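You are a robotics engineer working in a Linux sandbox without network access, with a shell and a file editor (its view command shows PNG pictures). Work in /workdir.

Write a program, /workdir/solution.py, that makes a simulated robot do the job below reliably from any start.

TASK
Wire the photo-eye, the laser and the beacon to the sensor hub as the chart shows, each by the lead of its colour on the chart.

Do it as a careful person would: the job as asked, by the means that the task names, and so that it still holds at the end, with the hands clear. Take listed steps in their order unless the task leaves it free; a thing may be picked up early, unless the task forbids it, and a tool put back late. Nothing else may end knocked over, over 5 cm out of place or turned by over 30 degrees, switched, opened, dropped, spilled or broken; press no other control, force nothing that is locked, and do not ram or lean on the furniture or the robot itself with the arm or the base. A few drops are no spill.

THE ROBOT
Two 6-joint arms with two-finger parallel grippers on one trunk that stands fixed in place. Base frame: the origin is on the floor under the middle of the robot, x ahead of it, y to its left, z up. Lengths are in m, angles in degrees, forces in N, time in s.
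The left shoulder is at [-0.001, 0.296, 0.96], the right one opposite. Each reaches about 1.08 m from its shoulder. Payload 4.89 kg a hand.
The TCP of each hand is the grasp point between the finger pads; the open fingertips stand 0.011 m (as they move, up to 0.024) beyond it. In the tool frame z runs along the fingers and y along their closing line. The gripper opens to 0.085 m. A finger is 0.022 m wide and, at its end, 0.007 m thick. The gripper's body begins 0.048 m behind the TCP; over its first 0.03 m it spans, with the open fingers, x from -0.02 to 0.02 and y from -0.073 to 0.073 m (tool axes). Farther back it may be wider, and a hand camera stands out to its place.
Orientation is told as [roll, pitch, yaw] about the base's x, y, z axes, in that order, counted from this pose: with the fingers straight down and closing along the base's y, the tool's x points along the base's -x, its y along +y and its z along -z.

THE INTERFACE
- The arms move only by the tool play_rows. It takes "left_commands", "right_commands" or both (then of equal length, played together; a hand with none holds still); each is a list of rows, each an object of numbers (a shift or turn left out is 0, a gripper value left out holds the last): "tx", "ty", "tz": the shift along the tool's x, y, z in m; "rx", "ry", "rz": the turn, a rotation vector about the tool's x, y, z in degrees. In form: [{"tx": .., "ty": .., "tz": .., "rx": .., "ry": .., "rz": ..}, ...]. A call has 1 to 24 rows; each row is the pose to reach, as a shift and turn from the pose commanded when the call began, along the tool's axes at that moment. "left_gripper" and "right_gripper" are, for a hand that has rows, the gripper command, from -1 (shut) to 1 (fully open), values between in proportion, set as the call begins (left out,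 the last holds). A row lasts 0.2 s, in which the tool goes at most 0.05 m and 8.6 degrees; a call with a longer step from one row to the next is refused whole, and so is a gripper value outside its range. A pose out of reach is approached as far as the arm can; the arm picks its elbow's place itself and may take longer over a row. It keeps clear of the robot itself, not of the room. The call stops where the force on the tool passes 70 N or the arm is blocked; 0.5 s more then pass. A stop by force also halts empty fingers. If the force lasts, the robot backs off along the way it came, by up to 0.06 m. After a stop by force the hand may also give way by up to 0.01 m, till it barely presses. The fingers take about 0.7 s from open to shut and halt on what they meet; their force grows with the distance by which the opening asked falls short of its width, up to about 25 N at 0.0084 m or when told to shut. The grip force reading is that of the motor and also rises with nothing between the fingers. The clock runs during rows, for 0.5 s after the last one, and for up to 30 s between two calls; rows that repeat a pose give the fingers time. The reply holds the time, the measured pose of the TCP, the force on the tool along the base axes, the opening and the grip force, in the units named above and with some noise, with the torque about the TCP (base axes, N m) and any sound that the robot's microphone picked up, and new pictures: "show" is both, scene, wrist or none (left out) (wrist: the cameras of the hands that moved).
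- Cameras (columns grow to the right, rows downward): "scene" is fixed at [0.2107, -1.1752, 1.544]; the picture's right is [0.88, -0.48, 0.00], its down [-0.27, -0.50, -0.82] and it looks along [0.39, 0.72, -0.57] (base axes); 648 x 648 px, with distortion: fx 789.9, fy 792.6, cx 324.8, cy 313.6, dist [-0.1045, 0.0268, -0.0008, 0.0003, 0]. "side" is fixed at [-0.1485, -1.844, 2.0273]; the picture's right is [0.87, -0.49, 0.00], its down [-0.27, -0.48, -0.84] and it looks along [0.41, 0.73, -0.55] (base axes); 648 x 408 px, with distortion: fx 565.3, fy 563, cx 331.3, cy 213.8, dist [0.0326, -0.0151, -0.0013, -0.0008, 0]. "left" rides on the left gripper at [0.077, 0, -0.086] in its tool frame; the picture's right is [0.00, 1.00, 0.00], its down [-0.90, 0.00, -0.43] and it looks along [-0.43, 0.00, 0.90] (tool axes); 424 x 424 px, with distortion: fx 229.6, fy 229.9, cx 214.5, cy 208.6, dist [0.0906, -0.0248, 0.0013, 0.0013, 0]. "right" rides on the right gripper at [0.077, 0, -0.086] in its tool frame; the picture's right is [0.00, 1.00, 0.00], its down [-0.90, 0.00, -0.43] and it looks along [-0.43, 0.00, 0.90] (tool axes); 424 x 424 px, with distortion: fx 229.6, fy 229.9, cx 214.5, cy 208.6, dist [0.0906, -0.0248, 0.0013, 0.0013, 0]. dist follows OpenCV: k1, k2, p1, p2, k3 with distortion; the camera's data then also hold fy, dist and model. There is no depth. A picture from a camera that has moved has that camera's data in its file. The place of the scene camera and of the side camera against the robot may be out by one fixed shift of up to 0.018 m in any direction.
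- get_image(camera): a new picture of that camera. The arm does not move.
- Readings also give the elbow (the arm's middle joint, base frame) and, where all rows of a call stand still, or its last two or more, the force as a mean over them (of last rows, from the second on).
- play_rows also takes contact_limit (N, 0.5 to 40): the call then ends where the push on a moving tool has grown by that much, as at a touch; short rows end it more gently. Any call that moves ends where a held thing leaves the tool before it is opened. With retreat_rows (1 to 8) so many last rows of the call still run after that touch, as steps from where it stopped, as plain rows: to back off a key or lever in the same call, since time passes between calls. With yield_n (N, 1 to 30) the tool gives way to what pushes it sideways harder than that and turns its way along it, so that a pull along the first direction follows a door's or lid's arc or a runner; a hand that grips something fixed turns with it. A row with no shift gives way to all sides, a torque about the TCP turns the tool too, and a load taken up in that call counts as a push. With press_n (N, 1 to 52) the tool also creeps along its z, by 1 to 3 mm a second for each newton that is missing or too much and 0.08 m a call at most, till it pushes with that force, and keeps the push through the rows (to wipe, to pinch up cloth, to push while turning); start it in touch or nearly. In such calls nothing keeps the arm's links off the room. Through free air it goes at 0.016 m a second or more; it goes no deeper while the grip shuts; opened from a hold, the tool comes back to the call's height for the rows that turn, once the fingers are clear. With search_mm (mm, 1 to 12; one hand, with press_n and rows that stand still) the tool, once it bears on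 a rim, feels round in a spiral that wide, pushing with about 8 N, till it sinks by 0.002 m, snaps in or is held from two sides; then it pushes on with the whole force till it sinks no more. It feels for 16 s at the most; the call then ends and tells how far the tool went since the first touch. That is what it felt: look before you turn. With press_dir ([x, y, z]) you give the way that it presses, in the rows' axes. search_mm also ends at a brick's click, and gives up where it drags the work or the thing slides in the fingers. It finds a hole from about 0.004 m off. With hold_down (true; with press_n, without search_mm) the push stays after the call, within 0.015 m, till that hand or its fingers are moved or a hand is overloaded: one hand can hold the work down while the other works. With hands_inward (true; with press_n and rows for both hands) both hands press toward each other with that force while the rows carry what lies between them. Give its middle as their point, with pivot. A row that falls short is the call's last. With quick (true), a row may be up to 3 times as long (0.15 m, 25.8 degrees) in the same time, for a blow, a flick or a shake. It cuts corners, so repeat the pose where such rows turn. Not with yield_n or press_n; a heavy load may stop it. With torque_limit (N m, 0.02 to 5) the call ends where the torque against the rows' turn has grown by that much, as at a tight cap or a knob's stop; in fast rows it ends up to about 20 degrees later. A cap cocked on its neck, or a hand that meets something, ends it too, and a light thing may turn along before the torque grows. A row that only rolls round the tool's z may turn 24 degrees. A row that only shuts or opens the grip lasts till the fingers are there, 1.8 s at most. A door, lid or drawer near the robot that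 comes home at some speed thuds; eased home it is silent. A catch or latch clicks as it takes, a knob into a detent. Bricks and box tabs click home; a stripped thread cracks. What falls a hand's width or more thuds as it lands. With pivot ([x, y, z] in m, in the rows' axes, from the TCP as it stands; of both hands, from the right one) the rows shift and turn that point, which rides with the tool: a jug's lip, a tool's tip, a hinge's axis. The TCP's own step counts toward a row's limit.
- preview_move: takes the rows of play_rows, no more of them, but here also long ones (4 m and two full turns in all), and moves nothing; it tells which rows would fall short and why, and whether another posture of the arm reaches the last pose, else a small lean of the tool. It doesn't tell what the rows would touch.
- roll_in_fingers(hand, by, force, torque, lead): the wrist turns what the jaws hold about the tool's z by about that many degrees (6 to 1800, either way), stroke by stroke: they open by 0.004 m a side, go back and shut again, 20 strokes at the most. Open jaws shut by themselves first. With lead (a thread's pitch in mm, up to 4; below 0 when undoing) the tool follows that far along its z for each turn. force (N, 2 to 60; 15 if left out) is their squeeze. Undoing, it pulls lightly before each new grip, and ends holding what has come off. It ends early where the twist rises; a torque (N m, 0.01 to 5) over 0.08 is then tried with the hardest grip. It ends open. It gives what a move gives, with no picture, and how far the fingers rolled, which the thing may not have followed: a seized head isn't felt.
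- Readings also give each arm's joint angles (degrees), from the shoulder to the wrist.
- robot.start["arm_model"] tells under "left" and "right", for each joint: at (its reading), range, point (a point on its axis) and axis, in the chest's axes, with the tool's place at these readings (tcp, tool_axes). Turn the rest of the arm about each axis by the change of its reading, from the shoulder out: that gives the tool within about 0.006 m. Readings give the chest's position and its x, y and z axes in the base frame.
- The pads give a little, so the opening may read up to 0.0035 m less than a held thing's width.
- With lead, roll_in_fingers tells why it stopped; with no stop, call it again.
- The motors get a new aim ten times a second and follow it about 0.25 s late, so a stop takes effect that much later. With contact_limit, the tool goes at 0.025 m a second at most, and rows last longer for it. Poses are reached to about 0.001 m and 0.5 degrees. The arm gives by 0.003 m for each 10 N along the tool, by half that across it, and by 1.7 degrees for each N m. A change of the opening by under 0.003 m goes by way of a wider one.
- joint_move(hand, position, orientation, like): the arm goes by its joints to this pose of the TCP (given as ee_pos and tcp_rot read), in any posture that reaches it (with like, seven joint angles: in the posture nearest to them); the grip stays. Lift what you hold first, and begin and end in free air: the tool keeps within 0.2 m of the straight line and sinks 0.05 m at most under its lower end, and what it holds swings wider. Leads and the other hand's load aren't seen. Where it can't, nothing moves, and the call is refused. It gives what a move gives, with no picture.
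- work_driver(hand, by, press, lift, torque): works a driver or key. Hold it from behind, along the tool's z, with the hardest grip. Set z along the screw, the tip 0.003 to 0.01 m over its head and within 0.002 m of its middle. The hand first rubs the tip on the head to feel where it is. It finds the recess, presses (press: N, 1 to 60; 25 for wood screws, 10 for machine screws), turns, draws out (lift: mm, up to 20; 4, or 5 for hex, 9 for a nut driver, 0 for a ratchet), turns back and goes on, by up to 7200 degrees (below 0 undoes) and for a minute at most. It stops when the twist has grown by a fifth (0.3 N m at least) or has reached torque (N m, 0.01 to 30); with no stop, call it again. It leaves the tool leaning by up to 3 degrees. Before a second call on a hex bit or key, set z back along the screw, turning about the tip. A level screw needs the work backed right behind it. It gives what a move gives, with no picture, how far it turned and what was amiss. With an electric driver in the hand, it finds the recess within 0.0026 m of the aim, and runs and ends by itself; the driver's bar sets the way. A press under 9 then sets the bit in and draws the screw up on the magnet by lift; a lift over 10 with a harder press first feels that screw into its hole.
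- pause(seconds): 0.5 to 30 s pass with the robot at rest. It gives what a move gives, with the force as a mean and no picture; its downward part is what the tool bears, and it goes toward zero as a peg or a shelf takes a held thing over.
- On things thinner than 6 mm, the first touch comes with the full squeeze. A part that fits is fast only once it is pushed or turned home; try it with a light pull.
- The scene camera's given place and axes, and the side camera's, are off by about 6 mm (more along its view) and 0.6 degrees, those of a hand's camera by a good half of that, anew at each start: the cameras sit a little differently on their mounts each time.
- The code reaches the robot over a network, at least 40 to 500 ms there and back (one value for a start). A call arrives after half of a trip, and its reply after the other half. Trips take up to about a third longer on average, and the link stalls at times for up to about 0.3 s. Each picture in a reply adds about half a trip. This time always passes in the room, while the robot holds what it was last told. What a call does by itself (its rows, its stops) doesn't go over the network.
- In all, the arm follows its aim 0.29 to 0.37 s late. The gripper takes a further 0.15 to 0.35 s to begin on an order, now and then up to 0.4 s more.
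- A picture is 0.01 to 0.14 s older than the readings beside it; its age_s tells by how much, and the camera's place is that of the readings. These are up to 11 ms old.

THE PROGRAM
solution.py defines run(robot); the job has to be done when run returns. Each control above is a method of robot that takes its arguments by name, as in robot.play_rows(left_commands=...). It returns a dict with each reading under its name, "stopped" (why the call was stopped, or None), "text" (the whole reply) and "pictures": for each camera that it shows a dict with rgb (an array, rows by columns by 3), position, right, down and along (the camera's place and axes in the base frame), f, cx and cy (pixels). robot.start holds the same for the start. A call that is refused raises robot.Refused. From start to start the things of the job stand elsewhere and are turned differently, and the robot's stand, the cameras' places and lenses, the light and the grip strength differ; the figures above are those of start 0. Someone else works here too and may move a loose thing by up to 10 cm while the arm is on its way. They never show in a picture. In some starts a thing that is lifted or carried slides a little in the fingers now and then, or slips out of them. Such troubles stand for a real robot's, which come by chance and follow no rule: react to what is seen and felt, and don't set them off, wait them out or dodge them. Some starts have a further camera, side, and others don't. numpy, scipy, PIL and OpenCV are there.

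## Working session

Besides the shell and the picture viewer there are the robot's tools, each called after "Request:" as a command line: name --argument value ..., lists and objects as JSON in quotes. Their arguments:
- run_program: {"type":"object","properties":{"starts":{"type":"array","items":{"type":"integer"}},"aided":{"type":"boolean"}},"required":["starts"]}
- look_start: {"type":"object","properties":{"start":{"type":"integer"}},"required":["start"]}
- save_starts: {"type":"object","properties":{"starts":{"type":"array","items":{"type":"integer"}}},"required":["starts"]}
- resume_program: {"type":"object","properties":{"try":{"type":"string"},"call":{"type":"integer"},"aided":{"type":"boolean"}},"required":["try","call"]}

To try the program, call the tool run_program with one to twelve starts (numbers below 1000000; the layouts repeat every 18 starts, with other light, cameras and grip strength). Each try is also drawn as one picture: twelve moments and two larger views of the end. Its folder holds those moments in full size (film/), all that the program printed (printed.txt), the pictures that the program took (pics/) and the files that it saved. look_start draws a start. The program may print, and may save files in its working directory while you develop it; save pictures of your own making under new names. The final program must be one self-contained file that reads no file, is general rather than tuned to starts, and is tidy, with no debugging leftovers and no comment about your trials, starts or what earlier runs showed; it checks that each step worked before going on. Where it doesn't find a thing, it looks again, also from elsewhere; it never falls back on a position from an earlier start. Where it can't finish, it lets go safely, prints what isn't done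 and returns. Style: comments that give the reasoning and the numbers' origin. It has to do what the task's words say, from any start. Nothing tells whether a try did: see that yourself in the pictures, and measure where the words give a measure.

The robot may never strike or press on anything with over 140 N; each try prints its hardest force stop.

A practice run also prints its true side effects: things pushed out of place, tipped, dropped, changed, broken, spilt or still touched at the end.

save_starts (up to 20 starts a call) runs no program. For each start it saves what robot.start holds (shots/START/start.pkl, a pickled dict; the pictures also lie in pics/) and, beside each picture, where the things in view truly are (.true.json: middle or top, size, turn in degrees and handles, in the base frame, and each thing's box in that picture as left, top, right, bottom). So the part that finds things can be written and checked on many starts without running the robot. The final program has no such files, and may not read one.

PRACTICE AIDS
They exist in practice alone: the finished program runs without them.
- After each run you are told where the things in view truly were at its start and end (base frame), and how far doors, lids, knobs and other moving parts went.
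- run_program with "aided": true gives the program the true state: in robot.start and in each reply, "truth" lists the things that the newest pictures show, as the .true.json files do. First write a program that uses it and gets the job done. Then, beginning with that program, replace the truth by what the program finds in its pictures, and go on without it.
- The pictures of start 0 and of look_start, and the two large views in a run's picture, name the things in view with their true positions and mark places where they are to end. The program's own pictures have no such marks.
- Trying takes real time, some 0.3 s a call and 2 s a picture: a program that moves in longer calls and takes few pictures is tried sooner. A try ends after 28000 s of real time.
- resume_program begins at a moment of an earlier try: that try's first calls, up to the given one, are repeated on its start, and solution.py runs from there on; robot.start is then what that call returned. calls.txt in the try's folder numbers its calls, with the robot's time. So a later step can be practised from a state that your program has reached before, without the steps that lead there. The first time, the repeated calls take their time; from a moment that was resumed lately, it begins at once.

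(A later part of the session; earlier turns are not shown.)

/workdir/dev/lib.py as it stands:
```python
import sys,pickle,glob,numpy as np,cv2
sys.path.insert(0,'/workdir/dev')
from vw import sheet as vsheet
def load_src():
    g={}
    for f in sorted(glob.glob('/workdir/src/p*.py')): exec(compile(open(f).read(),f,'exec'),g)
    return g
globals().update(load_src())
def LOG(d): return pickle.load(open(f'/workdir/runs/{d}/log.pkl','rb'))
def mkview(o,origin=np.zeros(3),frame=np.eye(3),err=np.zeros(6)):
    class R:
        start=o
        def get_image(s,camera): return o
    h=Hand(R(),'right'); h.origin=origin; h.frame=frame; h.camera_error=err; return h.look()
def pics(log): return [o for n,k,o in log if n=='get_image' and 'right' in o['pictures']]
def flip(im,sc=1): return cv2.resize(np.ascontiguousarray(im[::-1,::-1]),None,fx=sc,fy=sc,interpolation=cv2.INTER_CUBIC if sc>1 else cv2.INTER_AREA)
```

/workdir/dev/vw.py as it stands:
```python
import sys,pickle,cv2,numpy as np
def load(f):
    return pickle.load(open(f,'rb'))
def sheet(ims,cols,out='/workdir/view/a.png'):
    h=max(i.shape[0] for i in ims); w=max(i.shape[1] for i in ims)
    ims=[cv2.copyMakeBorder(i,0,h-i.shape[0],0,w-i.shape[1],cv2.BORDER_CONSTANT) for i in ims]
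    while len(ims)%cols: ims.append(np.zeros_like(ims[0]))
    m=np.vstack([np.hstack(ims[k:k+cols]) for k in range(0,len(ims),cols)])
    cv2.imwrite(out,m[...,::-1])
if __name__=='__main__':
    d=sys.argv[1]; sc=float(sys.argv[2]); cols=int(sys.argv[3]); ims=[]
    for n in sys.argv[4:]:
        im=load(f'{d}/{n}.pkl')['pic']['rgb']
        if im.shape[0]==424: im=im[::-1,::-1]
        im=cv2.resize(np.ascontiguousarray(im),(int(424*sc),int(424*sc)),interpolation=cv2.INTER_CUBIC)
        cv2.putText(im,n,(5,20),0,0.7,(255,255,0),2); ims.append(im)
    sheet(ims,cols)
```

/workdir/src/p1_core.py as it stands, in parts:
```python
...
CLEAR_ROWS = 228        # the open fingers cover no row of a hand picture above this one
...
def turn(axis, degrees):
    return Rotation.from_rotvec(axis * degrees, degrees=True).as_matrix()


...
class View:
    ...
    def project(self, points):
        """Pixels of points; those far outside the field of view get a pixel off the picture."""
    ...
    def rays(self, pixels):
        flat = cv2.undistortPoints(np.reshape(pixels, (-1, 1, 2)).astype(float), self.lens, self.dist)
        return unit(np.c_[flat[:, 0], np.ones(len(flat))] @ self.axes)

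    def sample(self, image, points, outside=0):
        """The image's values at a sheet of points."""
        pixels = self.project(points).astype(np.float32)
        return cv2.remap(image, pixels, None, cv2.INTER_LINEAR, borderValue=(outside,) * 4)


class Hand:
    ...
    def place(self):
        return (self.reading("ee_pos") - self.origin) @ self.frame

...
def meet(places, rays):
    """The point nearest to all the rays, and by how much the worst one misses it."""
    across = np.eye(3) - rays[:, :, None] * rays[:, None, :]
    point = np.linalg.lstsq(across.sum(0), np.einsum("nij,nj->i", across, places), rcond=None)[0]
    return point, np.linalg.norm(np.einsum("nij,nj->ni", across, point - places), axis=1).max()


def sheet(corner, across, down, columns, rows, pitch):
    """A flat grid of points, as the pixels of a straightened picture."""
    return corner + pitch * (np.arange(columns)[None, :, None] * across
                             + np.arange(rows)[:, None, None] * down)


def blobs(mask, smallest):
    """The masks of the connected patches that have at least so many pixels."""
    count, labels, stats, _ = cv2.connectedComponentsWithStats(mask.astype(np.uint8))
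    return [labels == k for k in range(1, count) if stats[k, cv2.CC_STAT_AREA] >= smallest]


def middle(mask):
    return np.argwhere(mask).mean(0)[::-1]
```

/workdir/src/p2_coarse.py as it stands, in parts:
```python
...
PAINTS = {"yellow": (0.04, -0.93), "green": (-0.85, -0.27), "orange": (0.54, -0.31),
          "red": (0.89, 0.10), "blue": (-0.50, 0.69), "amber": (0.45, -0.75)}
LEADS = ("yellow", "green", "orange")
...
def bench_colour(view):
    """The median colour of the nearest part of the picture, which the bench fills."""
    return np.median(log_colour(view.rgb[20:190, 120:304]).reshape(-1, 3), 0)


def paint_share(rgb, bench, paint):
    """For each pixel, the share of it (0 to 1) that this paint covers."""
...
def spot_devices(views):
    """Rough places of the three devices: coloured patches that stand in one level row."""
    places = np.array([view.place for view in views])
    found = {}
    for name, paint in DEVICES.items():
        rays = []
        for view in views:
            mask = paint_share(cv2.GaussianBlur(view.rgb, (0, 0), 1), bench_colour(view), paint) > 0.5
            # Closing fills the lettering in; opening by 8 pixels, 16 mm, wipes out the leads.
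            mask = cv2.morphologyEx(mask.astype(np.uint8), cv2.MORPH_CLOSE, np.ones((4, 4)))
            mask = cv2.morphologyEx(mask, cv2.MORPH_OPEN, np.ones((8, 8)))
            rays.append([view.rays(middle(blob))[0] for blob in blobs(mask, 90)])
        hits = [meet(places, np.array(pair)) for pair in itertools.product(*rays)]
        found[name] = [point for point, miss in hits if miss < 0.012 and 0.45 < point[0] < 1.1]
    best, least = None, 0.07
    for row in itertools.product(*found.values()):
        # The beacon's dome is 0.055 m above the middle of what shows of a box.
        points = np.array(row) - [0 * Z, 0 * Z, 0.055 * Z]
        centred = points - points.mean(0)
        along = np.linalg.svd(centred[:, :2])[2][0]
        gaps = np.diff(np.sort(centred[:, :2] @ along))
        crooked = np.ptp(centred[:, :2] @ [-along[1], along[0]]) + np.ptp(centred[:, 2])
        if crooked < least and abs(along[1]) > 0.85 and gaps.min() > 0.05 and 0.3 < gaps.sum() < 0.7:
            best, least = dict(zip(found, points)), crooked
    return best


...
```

View /workdir/view/a.png

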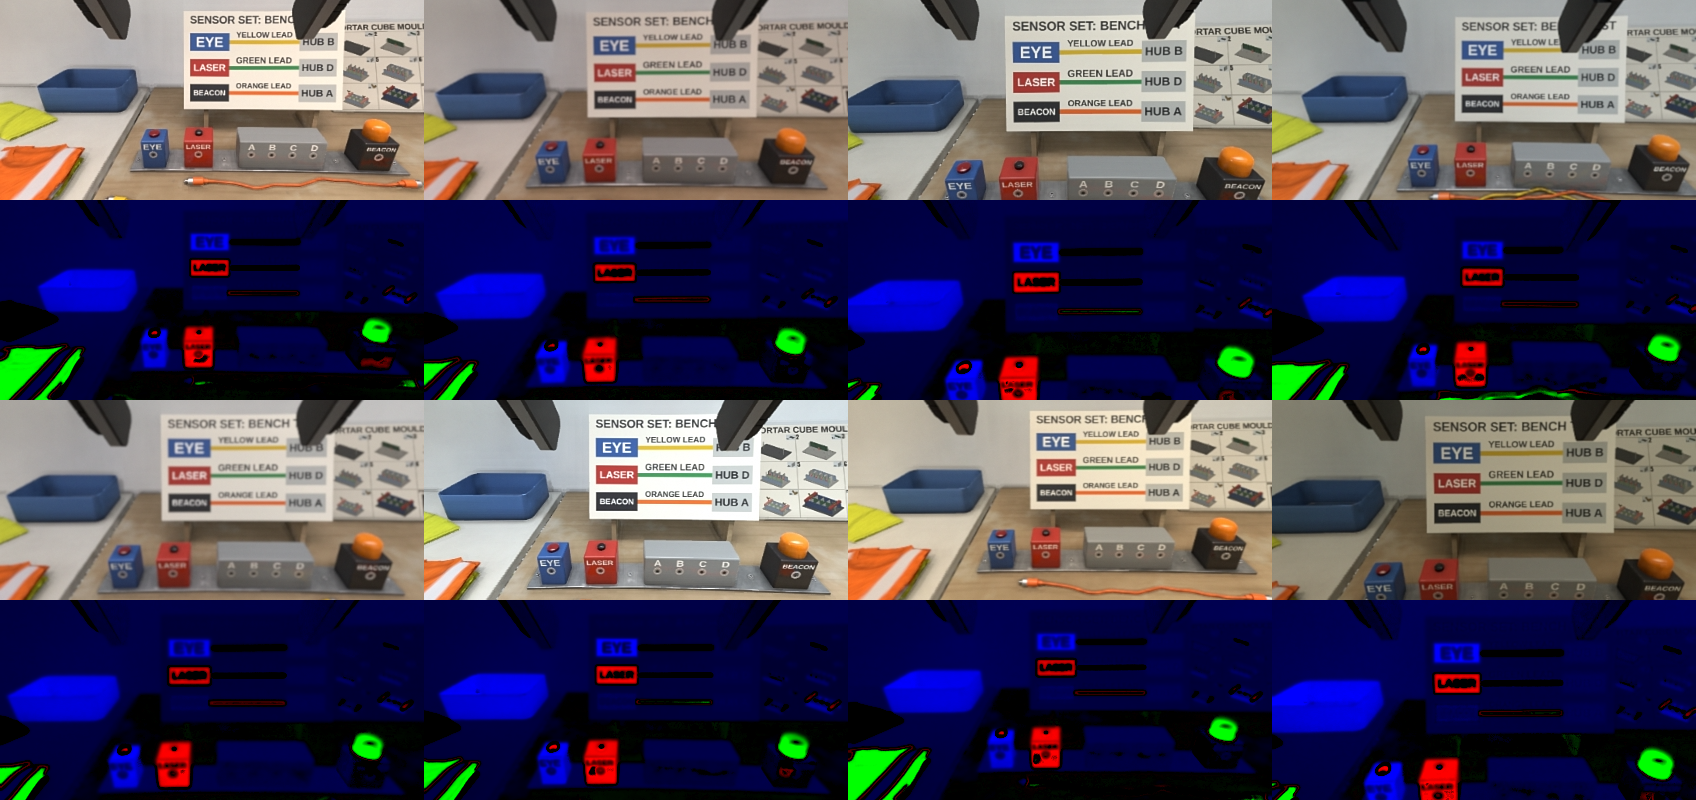

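```bash
cd /workdir; python3 - <<'E'
p='/workdir/src/p2_coarse.py'; s=open(p).read()
a=s.index("            mask = paint_share(cv2.GaussianBlur(view.rgb"); b=s.index("        hits = [meet(")
s=s[:a]+'''            mask = paint_share(cv2.GaussianBlur(view.rgb, (0, 0), 1), bench_colour(view), paint) > 0.5
            # A patch's hull takes in the lettering; a lead, 7 pixels thick at most, is too thin.
            hulls = [cv2.convexHull(cv2.findNonZero(np.uint8(blob))) for blob in blobs(mask, 100)]
            sums = [cv2.moments(hull) for hull in hulls if min(cv2.minAreaRect(hull)[1]) > 11]
            rays.append([view.rays(np.array([m["m10"], m["m01"]]) / m["m00"])[0] for m in sums])
'''+s[b:]
s=s.replace('"red": (0.89, 0.10), "blue": (-0.50, 0.69), "amber": (0.45, -0.75)','"red": (0.92, -0.02), "blue": (-0.43, 0.65), "amber": (0.48, -1.0)')
open(p,'w').write(s)
p='/workdir/src/p1_core.py'; s=open(p).read()
s=s[:s.index("def middle(mask)")]
open(p,'w').write(s)
E
cd dev; python3 t1.py 2>&1 | sed 's/np.float64//g' | cut -c1-200 | grep -v "^    {'photo-eye': ('yellow'.*green.*orange"; python3 t1.py | grep -c "yellow.*green.*orange"
```

```text
0 coarse err [-0.0003 -0.0012 -0.0009] 0.003 [3, 5, 4, 4, 2, 4] 
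    [-1.6  0.6] -0.0018 [-107.1  -62.1  -17.    27.9  145.5] [ 1.2 -3.2  0.1 -1.5  2.5 -0.9]
2 coarse err [ 0.0073 -0.0022 -0.0011] -0.001 [3, 5, 4, 4, 2, 5] 
    [-1.2  0.1] -0.0021 [-107.6  -62.6  -17.5   27.4  144.8] [ 0.8 -2.7 -5.3  8.7  4.2  3.8]
7 coarse err [-0.002  -0.004  -0.0026] 0.001 [3, 5, 4, 4, 2, 5] 
    [-1.3  0.9] -0.0002 [-107.8  -62.8  -17.8   27.3  144.8] [ 1.6 -2.6  1.8 -3.3  5.1  5. ]
9 coarse err [ 0.0032 -0.0007 -0.0109] -0.004 [3, 5, 4, 4, 2, 4] 
    [-1.1  1.1] -0.0006 [-108.   -63.   -18.    27.   144.5] [-0.1  2.3 -7.9 -4.9  5.4 -5.9]
12 coarse err [-0.0044 -0.0017 -0.0021] 0.014 [3, 5, 4, 4, 2, 5] 
    [-1.3  1.6] -0.0017 [-107.1  -62.1  -17.2   27.8  145.1] [ 3.4  0.7  2.7 -3.6 -4.4  3.2]
16 coarse err [ 0.0018 -0.0036 -0.0084] -0.006 [3, 5, 4, 4, 2, 4] 
    [-2.1  0.8] -0.0007 [-107.6  -62.6  -17.5   27.5  145. ] [ 1.7  1.1 -4.3 -2.5  7.8 -5.3]
107 coarse err [-0.0015 -0.0019 -0.0003] 0.016 [2, 5, 4, 4, 2, 4] 
    [-1.1  0.5] -0.0025 [-107.8  -62.7  -17.6   27.5  145.2] [ 3.3 -5.4  2.5 -5.  -5.3  3.5]
115 coarse err [-0.0034 -0.0013 -0.0012] 0.018 [3, 5, 4, 4, 2, 5] 
    [-0.7  0.9] 0.0003 [-107.   -62.1  -17.1   27.8  145.2] [ 4.1 -0.9  5.3  0.2 -7.3 -0.9]
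8
```

```bash
cd /workdir; cat > src/p3_leads.py <<'E'
# ---------------------------------------------------------------- the leads
# A plug is told by the middle of its coloured body, where the fingers take it. Along its axis
# from there lie the boot's end, the body, the metal collar's front and the pin's tip.

BOOT_END, BODY_HALF, COLLAR_END, PIN_END = -0.021, 0.0115, 0.0225, 0.0315
PLUG_RADIUS, BOOT_RADIUS, CABLE_RADIUS = 0.0075, 0.004, 0.0026
LEAD_LENGTH = 0.465     # of its coloured part, from collar to collar

# The map of the bench: cells of 2 mm, in layers of 3 mm up to above the devices' tops.
CELL = 0.002
MAP = sheet(np.array([-0.36, -0.76, 0]), Y, X, 570, 192, CELL)
LAYERS = np.arange(0.003, 0.1, 0.003)


def direction(yaw, rise=0.0):
    return turn(Z, yaw) @ turn(Y, -rise) @ X


class Plug:
    """A plug's place, the yaw and rise of its pin in degrees, and how well pictures bear it out."""

    def __init__(self, place, yaw, rise=0.0, match=0.0):
        self.place, self.yaw, self.rise, self.match = place, (yaw + 180) % 360 - 180, rise, match
        self.axis = direction(yaw, rise)

    def balls(self):
        """Rows of [x, y, z, radius] that fill the plug."""
        return np.array([np.r_[self.place + along * self.axis, radius] for along, radius in (
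            (-0.016, BOOT_RADIUS), (-0.007, PLUG_RADIUS), (0, PLUG_RADIUS), (0.008, PLUG_RADIUS),
            (0.016, PLUG_RADIUS), (0.028, CABLE_RADIUS))])


def paint_seen(eye, rays, place, axis):
    """For each ray from the eye, how much of it (0 to 1) ends on a plug's coloured part."""
    offset = eye - place
    across, offset_across = rays - np.outer(rays @ axis, axis), offset - (offset @ axis) * axis
    steep = np.maximum((across ** 2).sum(1), 1e-4)
    reach = -(across @ offset_across) / steep
    miss = np.linalg.norm(offset_across + reach[:, None] * across, axis=1)
    # Edges are soft over about two pixels, as the lens makes them.
    soft = 0.0025 * np.linalg.norm(offset)

    def inside(margin):
        return 0.5 + 0.5 * np.tanh(margin / (2 * soft))

    def rod(radius, rear, front):
        """A round rod that is hidden from its front end on, where a thicker part begins."""
        depth = np.sqrt(np.maximum(radius ** 2 - miss ** 2, 1e-8) / steep)
        enter, leave = (offset @ axis + (reach + side * depth) * (rays @ axis) for side in (-1, 1))
        return (inside(radius - miss) * inside((np.maximum(enter, leave) - rear) * np.sqrt(steep))
                * inside((front - enter) * np.sqrt(steep)))

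    return np.max([rod(PLUG_RADIUS, -BODY_HALF, BODY_HALF), rod(BOOT_RADIUS, BOOT_END, 0),
                   rod(CABLE_RADIUS, BOOT_END - 0.02, 0)], axis=0)


def plug_misfit(views, shares, guess):
    """A function of a plug's place and axis: its painted outline less the paint near the guess."""
    patches = []
    for view, share in zip(views, shares):
        rear, front = view.project(guess.place + np.outer([BOOT_END, BODY_HALF], guess.axis))
        width = int(2 * view.lens[0, 0] * 0.015 / np.linalg.norm(guess.place - view.place))
        near = cv2.line(np.zeros(share.shape, np.uint8), np.int32(rear), np.int32(front), 1, width)
        rows, columns = np.nonzero(near & np.isfinite(share))
        if len(rows) > 0.7 * width ** 2 + 0.7 * width * np.linalg.norm(front - rear):
            # Gloss and shade leave as little as 0.75 of the paint's share on a plug.
            patches.append((view.place, view.rays(np.c_[columns, rows]),
                            np.minimum(share[rows, columns] / 0.75, 1)))
    return lambda place, axis: [(paint_seen(eye, rays, place, axis), seen) for eye, rays, seen in patches]


def overlap(pairs):
    """How well outlines and paint agree: their common part over their union."""
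    return (sum(np.minimum(*pair).sum() for pair in pairs)
            / max(sum(np.maximum(*pair).sum() for pair in pairs), 1))


def fit_plug(views, shares, guess):
    """The plug near the guess whose outline best matches the paint in the views."""
    for _ in range(2):
        compare = plug_misfit(views, shares, guess)

        def misfit(values):
            place, (yaw, rise) = values[:3] / 1000, values[3:]
            pairs = compare(place, direction(yaw, rise))
            # Where the views leave it open, the plug is level and as high as was guessed.
            return np.concatenate([model - seen for model, seen in pairs]
                                  + [[rise / 15, (place[2] - guess.place[2]) / 0.005]])

        values = least_squares(misfit, np.r_[guess.place * 1000, guess.yaw, guess.rise],
                               x_scale=[1, 1, 1, 4, 4], xtol=1e-4, max_nfev=25).x
        place, (yaw, rise) = values[:3] / 1000, values[3:]
        guess = Plug(place, yaw, rise, overlap(compare(place, direction(yaw, rise))))
    return guess


class Lead:
    """A lead's middle line, from left to right, and the plug at each end (None if not seen)."""

    def __init__(self, line, plugs):
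        self.line, self.plugs = line, plugs
        self.arc = np.r_[0, np.cumsum(np.linalg.norm(np.diff(line, axis=0), axis=1))]
        self.whole = all(plugs) and abs(self.arc[-1] - LEAD_LENGTH) < 0.05

    def balls(self):
        return np.vstack([np.c_[self.line, np.full(len(self.line), CABLE_RADIUS)]]
                         + [plug.balls() for plug in self.plugs if plug])


def paint_volumes(views, shares):
    """For each layer and cell of the map and each lead, how well all views show its paint there."""
    volume = np.zeros((len(LAYERS), *MAP.shape[:2], len(LEADS)), np.float32)
    stacks = [np.stack(per_view, -1) for per_view in zip(*shares.values())]
    for k, height in enumerate(LAYERS):
        seen = np.array([view.sample(stack, MAP + height * Z, np.nan)
                         for view, stack in zip(views, stacks)])
        count = np.isfinite(seen).sum(0)
        # A geometric mean over a floor: one view without the paint weakens a cell, as it may
        # be hidden there, and does not rule it out. One view alone tells no height.
        mean = np.exp(np.nansum(np.log(seen + 0.06), 0) / np.maximum(count, 1)) - 0.06
        volume[k] = mean * (count > (0 if height < 0.008 else 1))
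    return dict(zip(LEADS, np.moveaxis(volume, -1, 0)))


def longest_streak(score):
    """The cells of the longest line that the score bears out, bridging gaps at crossings."""
    index = np.arange(score.size).reshape(score.shape)
    first, second, step = (np.concatenate(parts) for parts in zip(*[
        (a.ravel(), b.ravel(), np.full(a.size, length)) for a, b, length in (
            (index[:, :-1], index[:, 1:], 1), (index[:-1], index[1:], 1),
            (index[:-1, :-1], index[1:, 1:], 2 ** 0.5), (index[:-1, 1:], index[1:, :-1], 2 ** 0.5))]))
    # A cell costs about 3 on a cable and 40 on the bare bench, and is worth 15.
    cost = 1 / (0.025 + score.ravel() ** 2)
    graph = coo_matrix((step * (cost[first] + cost[second]) / 2, (first, second)), (score.size,) * 2)
    # Begin on the largest patch; the farthest point from there is one end, and from that the other.
    end = np.argmax(score * max(blobs(score > 0.25, 1), key=np.sum))
    for _ in range(2):
        start = end
        spent, before = dijkstra(graph, False, start, return_predecessors=True, limit=4000)
        reached = np.flatnonzero(before >= 0)
        steps = np.hypot(*np.subtract(np.unravel_index(reached, score.shape),
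                                      np.unravel_index(before[reached], score.shape)))
        length = dijkstra(coo_matrix((steps, (before[reached], reached)), graph.shape), True, start)
        end = reached[np.argmax(15 * length[reached] - spent[reached])]
    path = [end]
    while path[-1] != start:
        path.append(before[path[-1]])
    return np.unravel_index(path, score.shape)


def trace_lead(views, shares, volume):
    """The lead whose paint the volume holds, or None if too little of it shows."""
    # Smoothing makes a cable's middle the best; of two heights that fit alike the lower is right.
    smooth = ndimage.gaussian_filter(volume, (0.7, 0.7, 0.7), mode="nearest")
    smooth *= np.float32(1 - 2 * LAYERS)[:, None, None]
    score = smooth.max(0)
    if (score > 0.25).sum() < 40:
        return None
    cells = longest_streak(score)
    if len(cells[0]) < 25:
        return None
    line = MAP[cells] + np.outer(ndimage.median_filter(LAYERS[smooth.argmax(0)[cells]], 11), Z)
    line = ndimage.gaussian_filter1d(line if line[0, 1] > line[-1, 1] else line[::-1], 2, 0, mode="nearest")
    plugs = []
    for part in (line, line[::-1]):
        # The line ends at the collar: 6 cells on is the body's middle, 18 cells on the cable.
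        axis = part[5] - part[18]
        plug = fit_plug(views, shares, Plug(part[6] * [1, 1, 0] + max(part[6, 2], PLUG_RADIUS) * Z,
                                            np.degrees(np.arctan2(axis[1], axis[0]))))
        plugs.append(plug if plug.match > 0.62 else None)
    return Lead(line, plugs)


def open_hand_shares(view, colour):
    """A lead's paint in a picture taken with the hand open; not a number where fingers may be."""
    share = paint_share(view.rgb, bench_colour(view), colour)
    share[CLEAR_ROWS:] = np.nan
    return share


def trace_leads(views):
    shares = {colour: [open_hand_shares(view, colour) for view in views] for colour in LEADS}
    volumes = paint_volumes(views, shares)
    return {colour: trace_lead(views, shares[colour], volumes[colour]) for colour in LEADS}


E
cat >> dev/lib.py <<'E'
def truth_plugs(os_):
    T={}
    for o in os_:
        for t in o.get('truth') or []:
            if 'plug' in t['name']: T[(t['name'],round(t['centre'][0],2),round(t['centre'][1],2))]=t
    return list(T.values())
def plug_err(p,colour,T,origin,frame):
    c=origin+frame@(p.place+0.0055*p.axis); T=[t for t in T if t['name'].startswith(colour)]
    if not T: return 'no truth'
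    t=min(T,key=lambda t:np.linalg.norm(t['centre']-c)); d=(c-t['centre'])@frame@turn(Z,p.yaw)*1000
    return f"[{d[0]:.1f} {d[1]:.1f} {d[2]:.1f} y{(p.yaw-t['yaw'])%180-90:.0f} r{p.rise:.0f}/{90-t['tilt']} m{p.match:.2f}]"
def draw_leads(views,leads,k=2):
    v=views[k]; pts=sheet(np.array([0.04,0.40,0.003]),-Y,-X,int(1.16/0.0013),int(0.4/0.0013),0.0013)
    im=np.zeros(pts.shape,np.uint8); best=np.full(pts.shape[:2],9.)
    for v in views:
        m=np.ones(v.rgb.shape[:2],np.float32); m[CLEAR_ROWS:]=0
        d=np.where(v.sample(m,pts)>0.99,np.linalg.norm(pts-v.place,axis=-1),9); w=d<best; im[w]=v.sample(v.rgb,pts)[w]; best=np.minimum(best,d)
    def px(p): return np.stack([(0.40-p[...,1])/0.0013,(0.04-p[...,0])/0.0013],-1).round().astype(np.int32)
    for c,L in leads.items():
        if not L: continue
        for p in L.line[::3]: cv2.circle(im,tuple(px(p)),1,(0,0,0) if p[2]<0.008 else (0,0,255) if p[2]<0.025 else (255,255,255),-1)
        for p in L.plugs:
            if p: cv2.line(im,tuple(px(p.place)),tuple(px(p.place+PIN_END*p.axis)),(255,0,255),1)
    return im
E
cat > dev/t3.py <<'E'
from lib import *
import time
CAL=pickle.load(open('/workdir/dev/cal007.pkl','rb')); ims=[]
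for s,(o0,fr,err,ys) in CAL.items():
    P=pics(LOG(f'007_start{s}'))[-5:]; t0=time.time()
    views=[mkview(o,o0,fr,err) for o in P]; L=trace_leads(views); T=truth_plugs(P)
    print(s,round(time.time()-t0,1))
    for c,l in L.items(): print('   ',c,round(l.arc[-1],3),l.whole,*[plug_err(p,c,T,o0,fr) if p else None for p in l.plugs])
    ims.append(draw_leads(views,L))
vsheet(ims,2)
E
cd dev; python3 t3.py
```

```text
0 3.1
    yellow 0.474 True [-0.3 0.9 1.5 y4 r7/0 m0.80] [-0.2 -0.1 0.6 y2 r2/0 m0.83]
    green 0.468 True [1.2 0.4 1.2 y2 r3/0 m0.87] [-0.3 -0.5 0.6 y2 r2/0 m0.86]
    orange 0.471 True [-0.4 0.6 1.2 y0 r1/0 m0.73] [-0.7 0.0 1.0 y2 r2/0 m0.74]
2 3.0
    yellow 0.471 True [-1.0 1.3 1.5 y3 r6/0 m0.81] [-0.3 0.1 0.2 y2 r2/0 m0.81]
    green 0.467 True [-0.3 0.9 1.0 y2 r4/0 m0.88] [-0.0 -0.4 0.4 y2 r3/0 m0.87]
    orange 0.476 True [-0.8 1.2 0.7 y1 r0/3 m0.68] [-1.3 -0.6 0.6 y2 r2/0 m0.71]
7 3.0
    yellow 0.473 True [0.1 1.1 1.8 y2 r6/0 m0.81] [0.8 0.4 0.7 y2 r4/0 m0.81]
    green 0.468 True [-0.1 0.1 0.7 y2 r2/0 m0.85] [0.9 0.5 1.1 y1 r5/0 m0.87]
    orange 0.473 True [-0.6 0.6 1.1 y1 r2/0 m0.76] [-0.4 0.5 1.4 y1 r5/0 m0.75]
9 2.9
    yellow 0.473 True [-1.1 0.5 0.7 y2 r4/0 m0.79] [0.8 0.7 0.7 y2 r3/0 m0.81]
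    green 0.467 True [-0.1 0.4 1.4 y2 r4/0 m0.87] [1.4 0.1 0.7 y2 r3/0 m0.86]
    orange 0.668 False [-0.6 -1.8 2.3 y-1 r3/0 m0.77] [0.3 0.9 1.0 y2 r2/0 m0.73]
12 2.8
    yellow 0.472 True [0.1 -0.9 1.8 y2 r5/0 m0.82] [-0.4 1.2 1.9 y2 r4/0 m0.82]
    green 0.464 True [0.6 -1.0 0.7 y2 r2/0 m0.88] [-0.2 1.2 2.0 y2 r3/0 m0.88]
    orange 0.47 True [-0.2 -1.4 0.8 y0 r-1/2 m0.72] [-1.5 0.3 2.7 y2 r3/0 m0.72]
16 2.9
    yellow 0.474 True [0.3 1.0 1.3 y3 r8/0 m0.80] [-0.1 -0.8 0.6 y2 r-1/3 m0.82]
    green 0.471 True [1.5 1.1 0.6 y3 r4/0 m0.80] [0.0 -0.1 1.7 y3 r3/0 m0.85]
    orange 0.474 True [0.0 0.6 1.3 y1 r2/0 m0.73] [-0.4 -0.9 1.6 y2 r4/0 m0.74]
107 3.1
    yellow 0.467 True [0.0 0.6 1.2 y2 r3/0 m0.80] [-0.4 -0.4 0.9 y1 r3/0 m0.82]
    green 0.467 True [1.3 0.1 1.9 y2 r4/0 m0.85] [0.7 -0.1 1.7 y2 r4/0 m0.87]
    orange 0.47 True [-0.6 0.0 0.9 y0 r1/0 m0.74] [-0.0 -0.5 1.9 y1 r4/0 m0.75]
115 2.9
    yellow 0.473 True [-0.9 -0.5 1.0 y2 r5/0 m0.78] [0.3 1.5 0.5 y3 r3/0 m0.79]
    green 0.47 True [-0.0 -0.5 0.3 y2 r2/0 m0.83] [0.8 0.7 1.4 y1 r5/0 m0.85]
    orange 0.473 True [-0.7 0.0 0.8 y1 r1/0 m0.72] [-0.2 2.0 1.2 y2 r5/0 m0.70]
```

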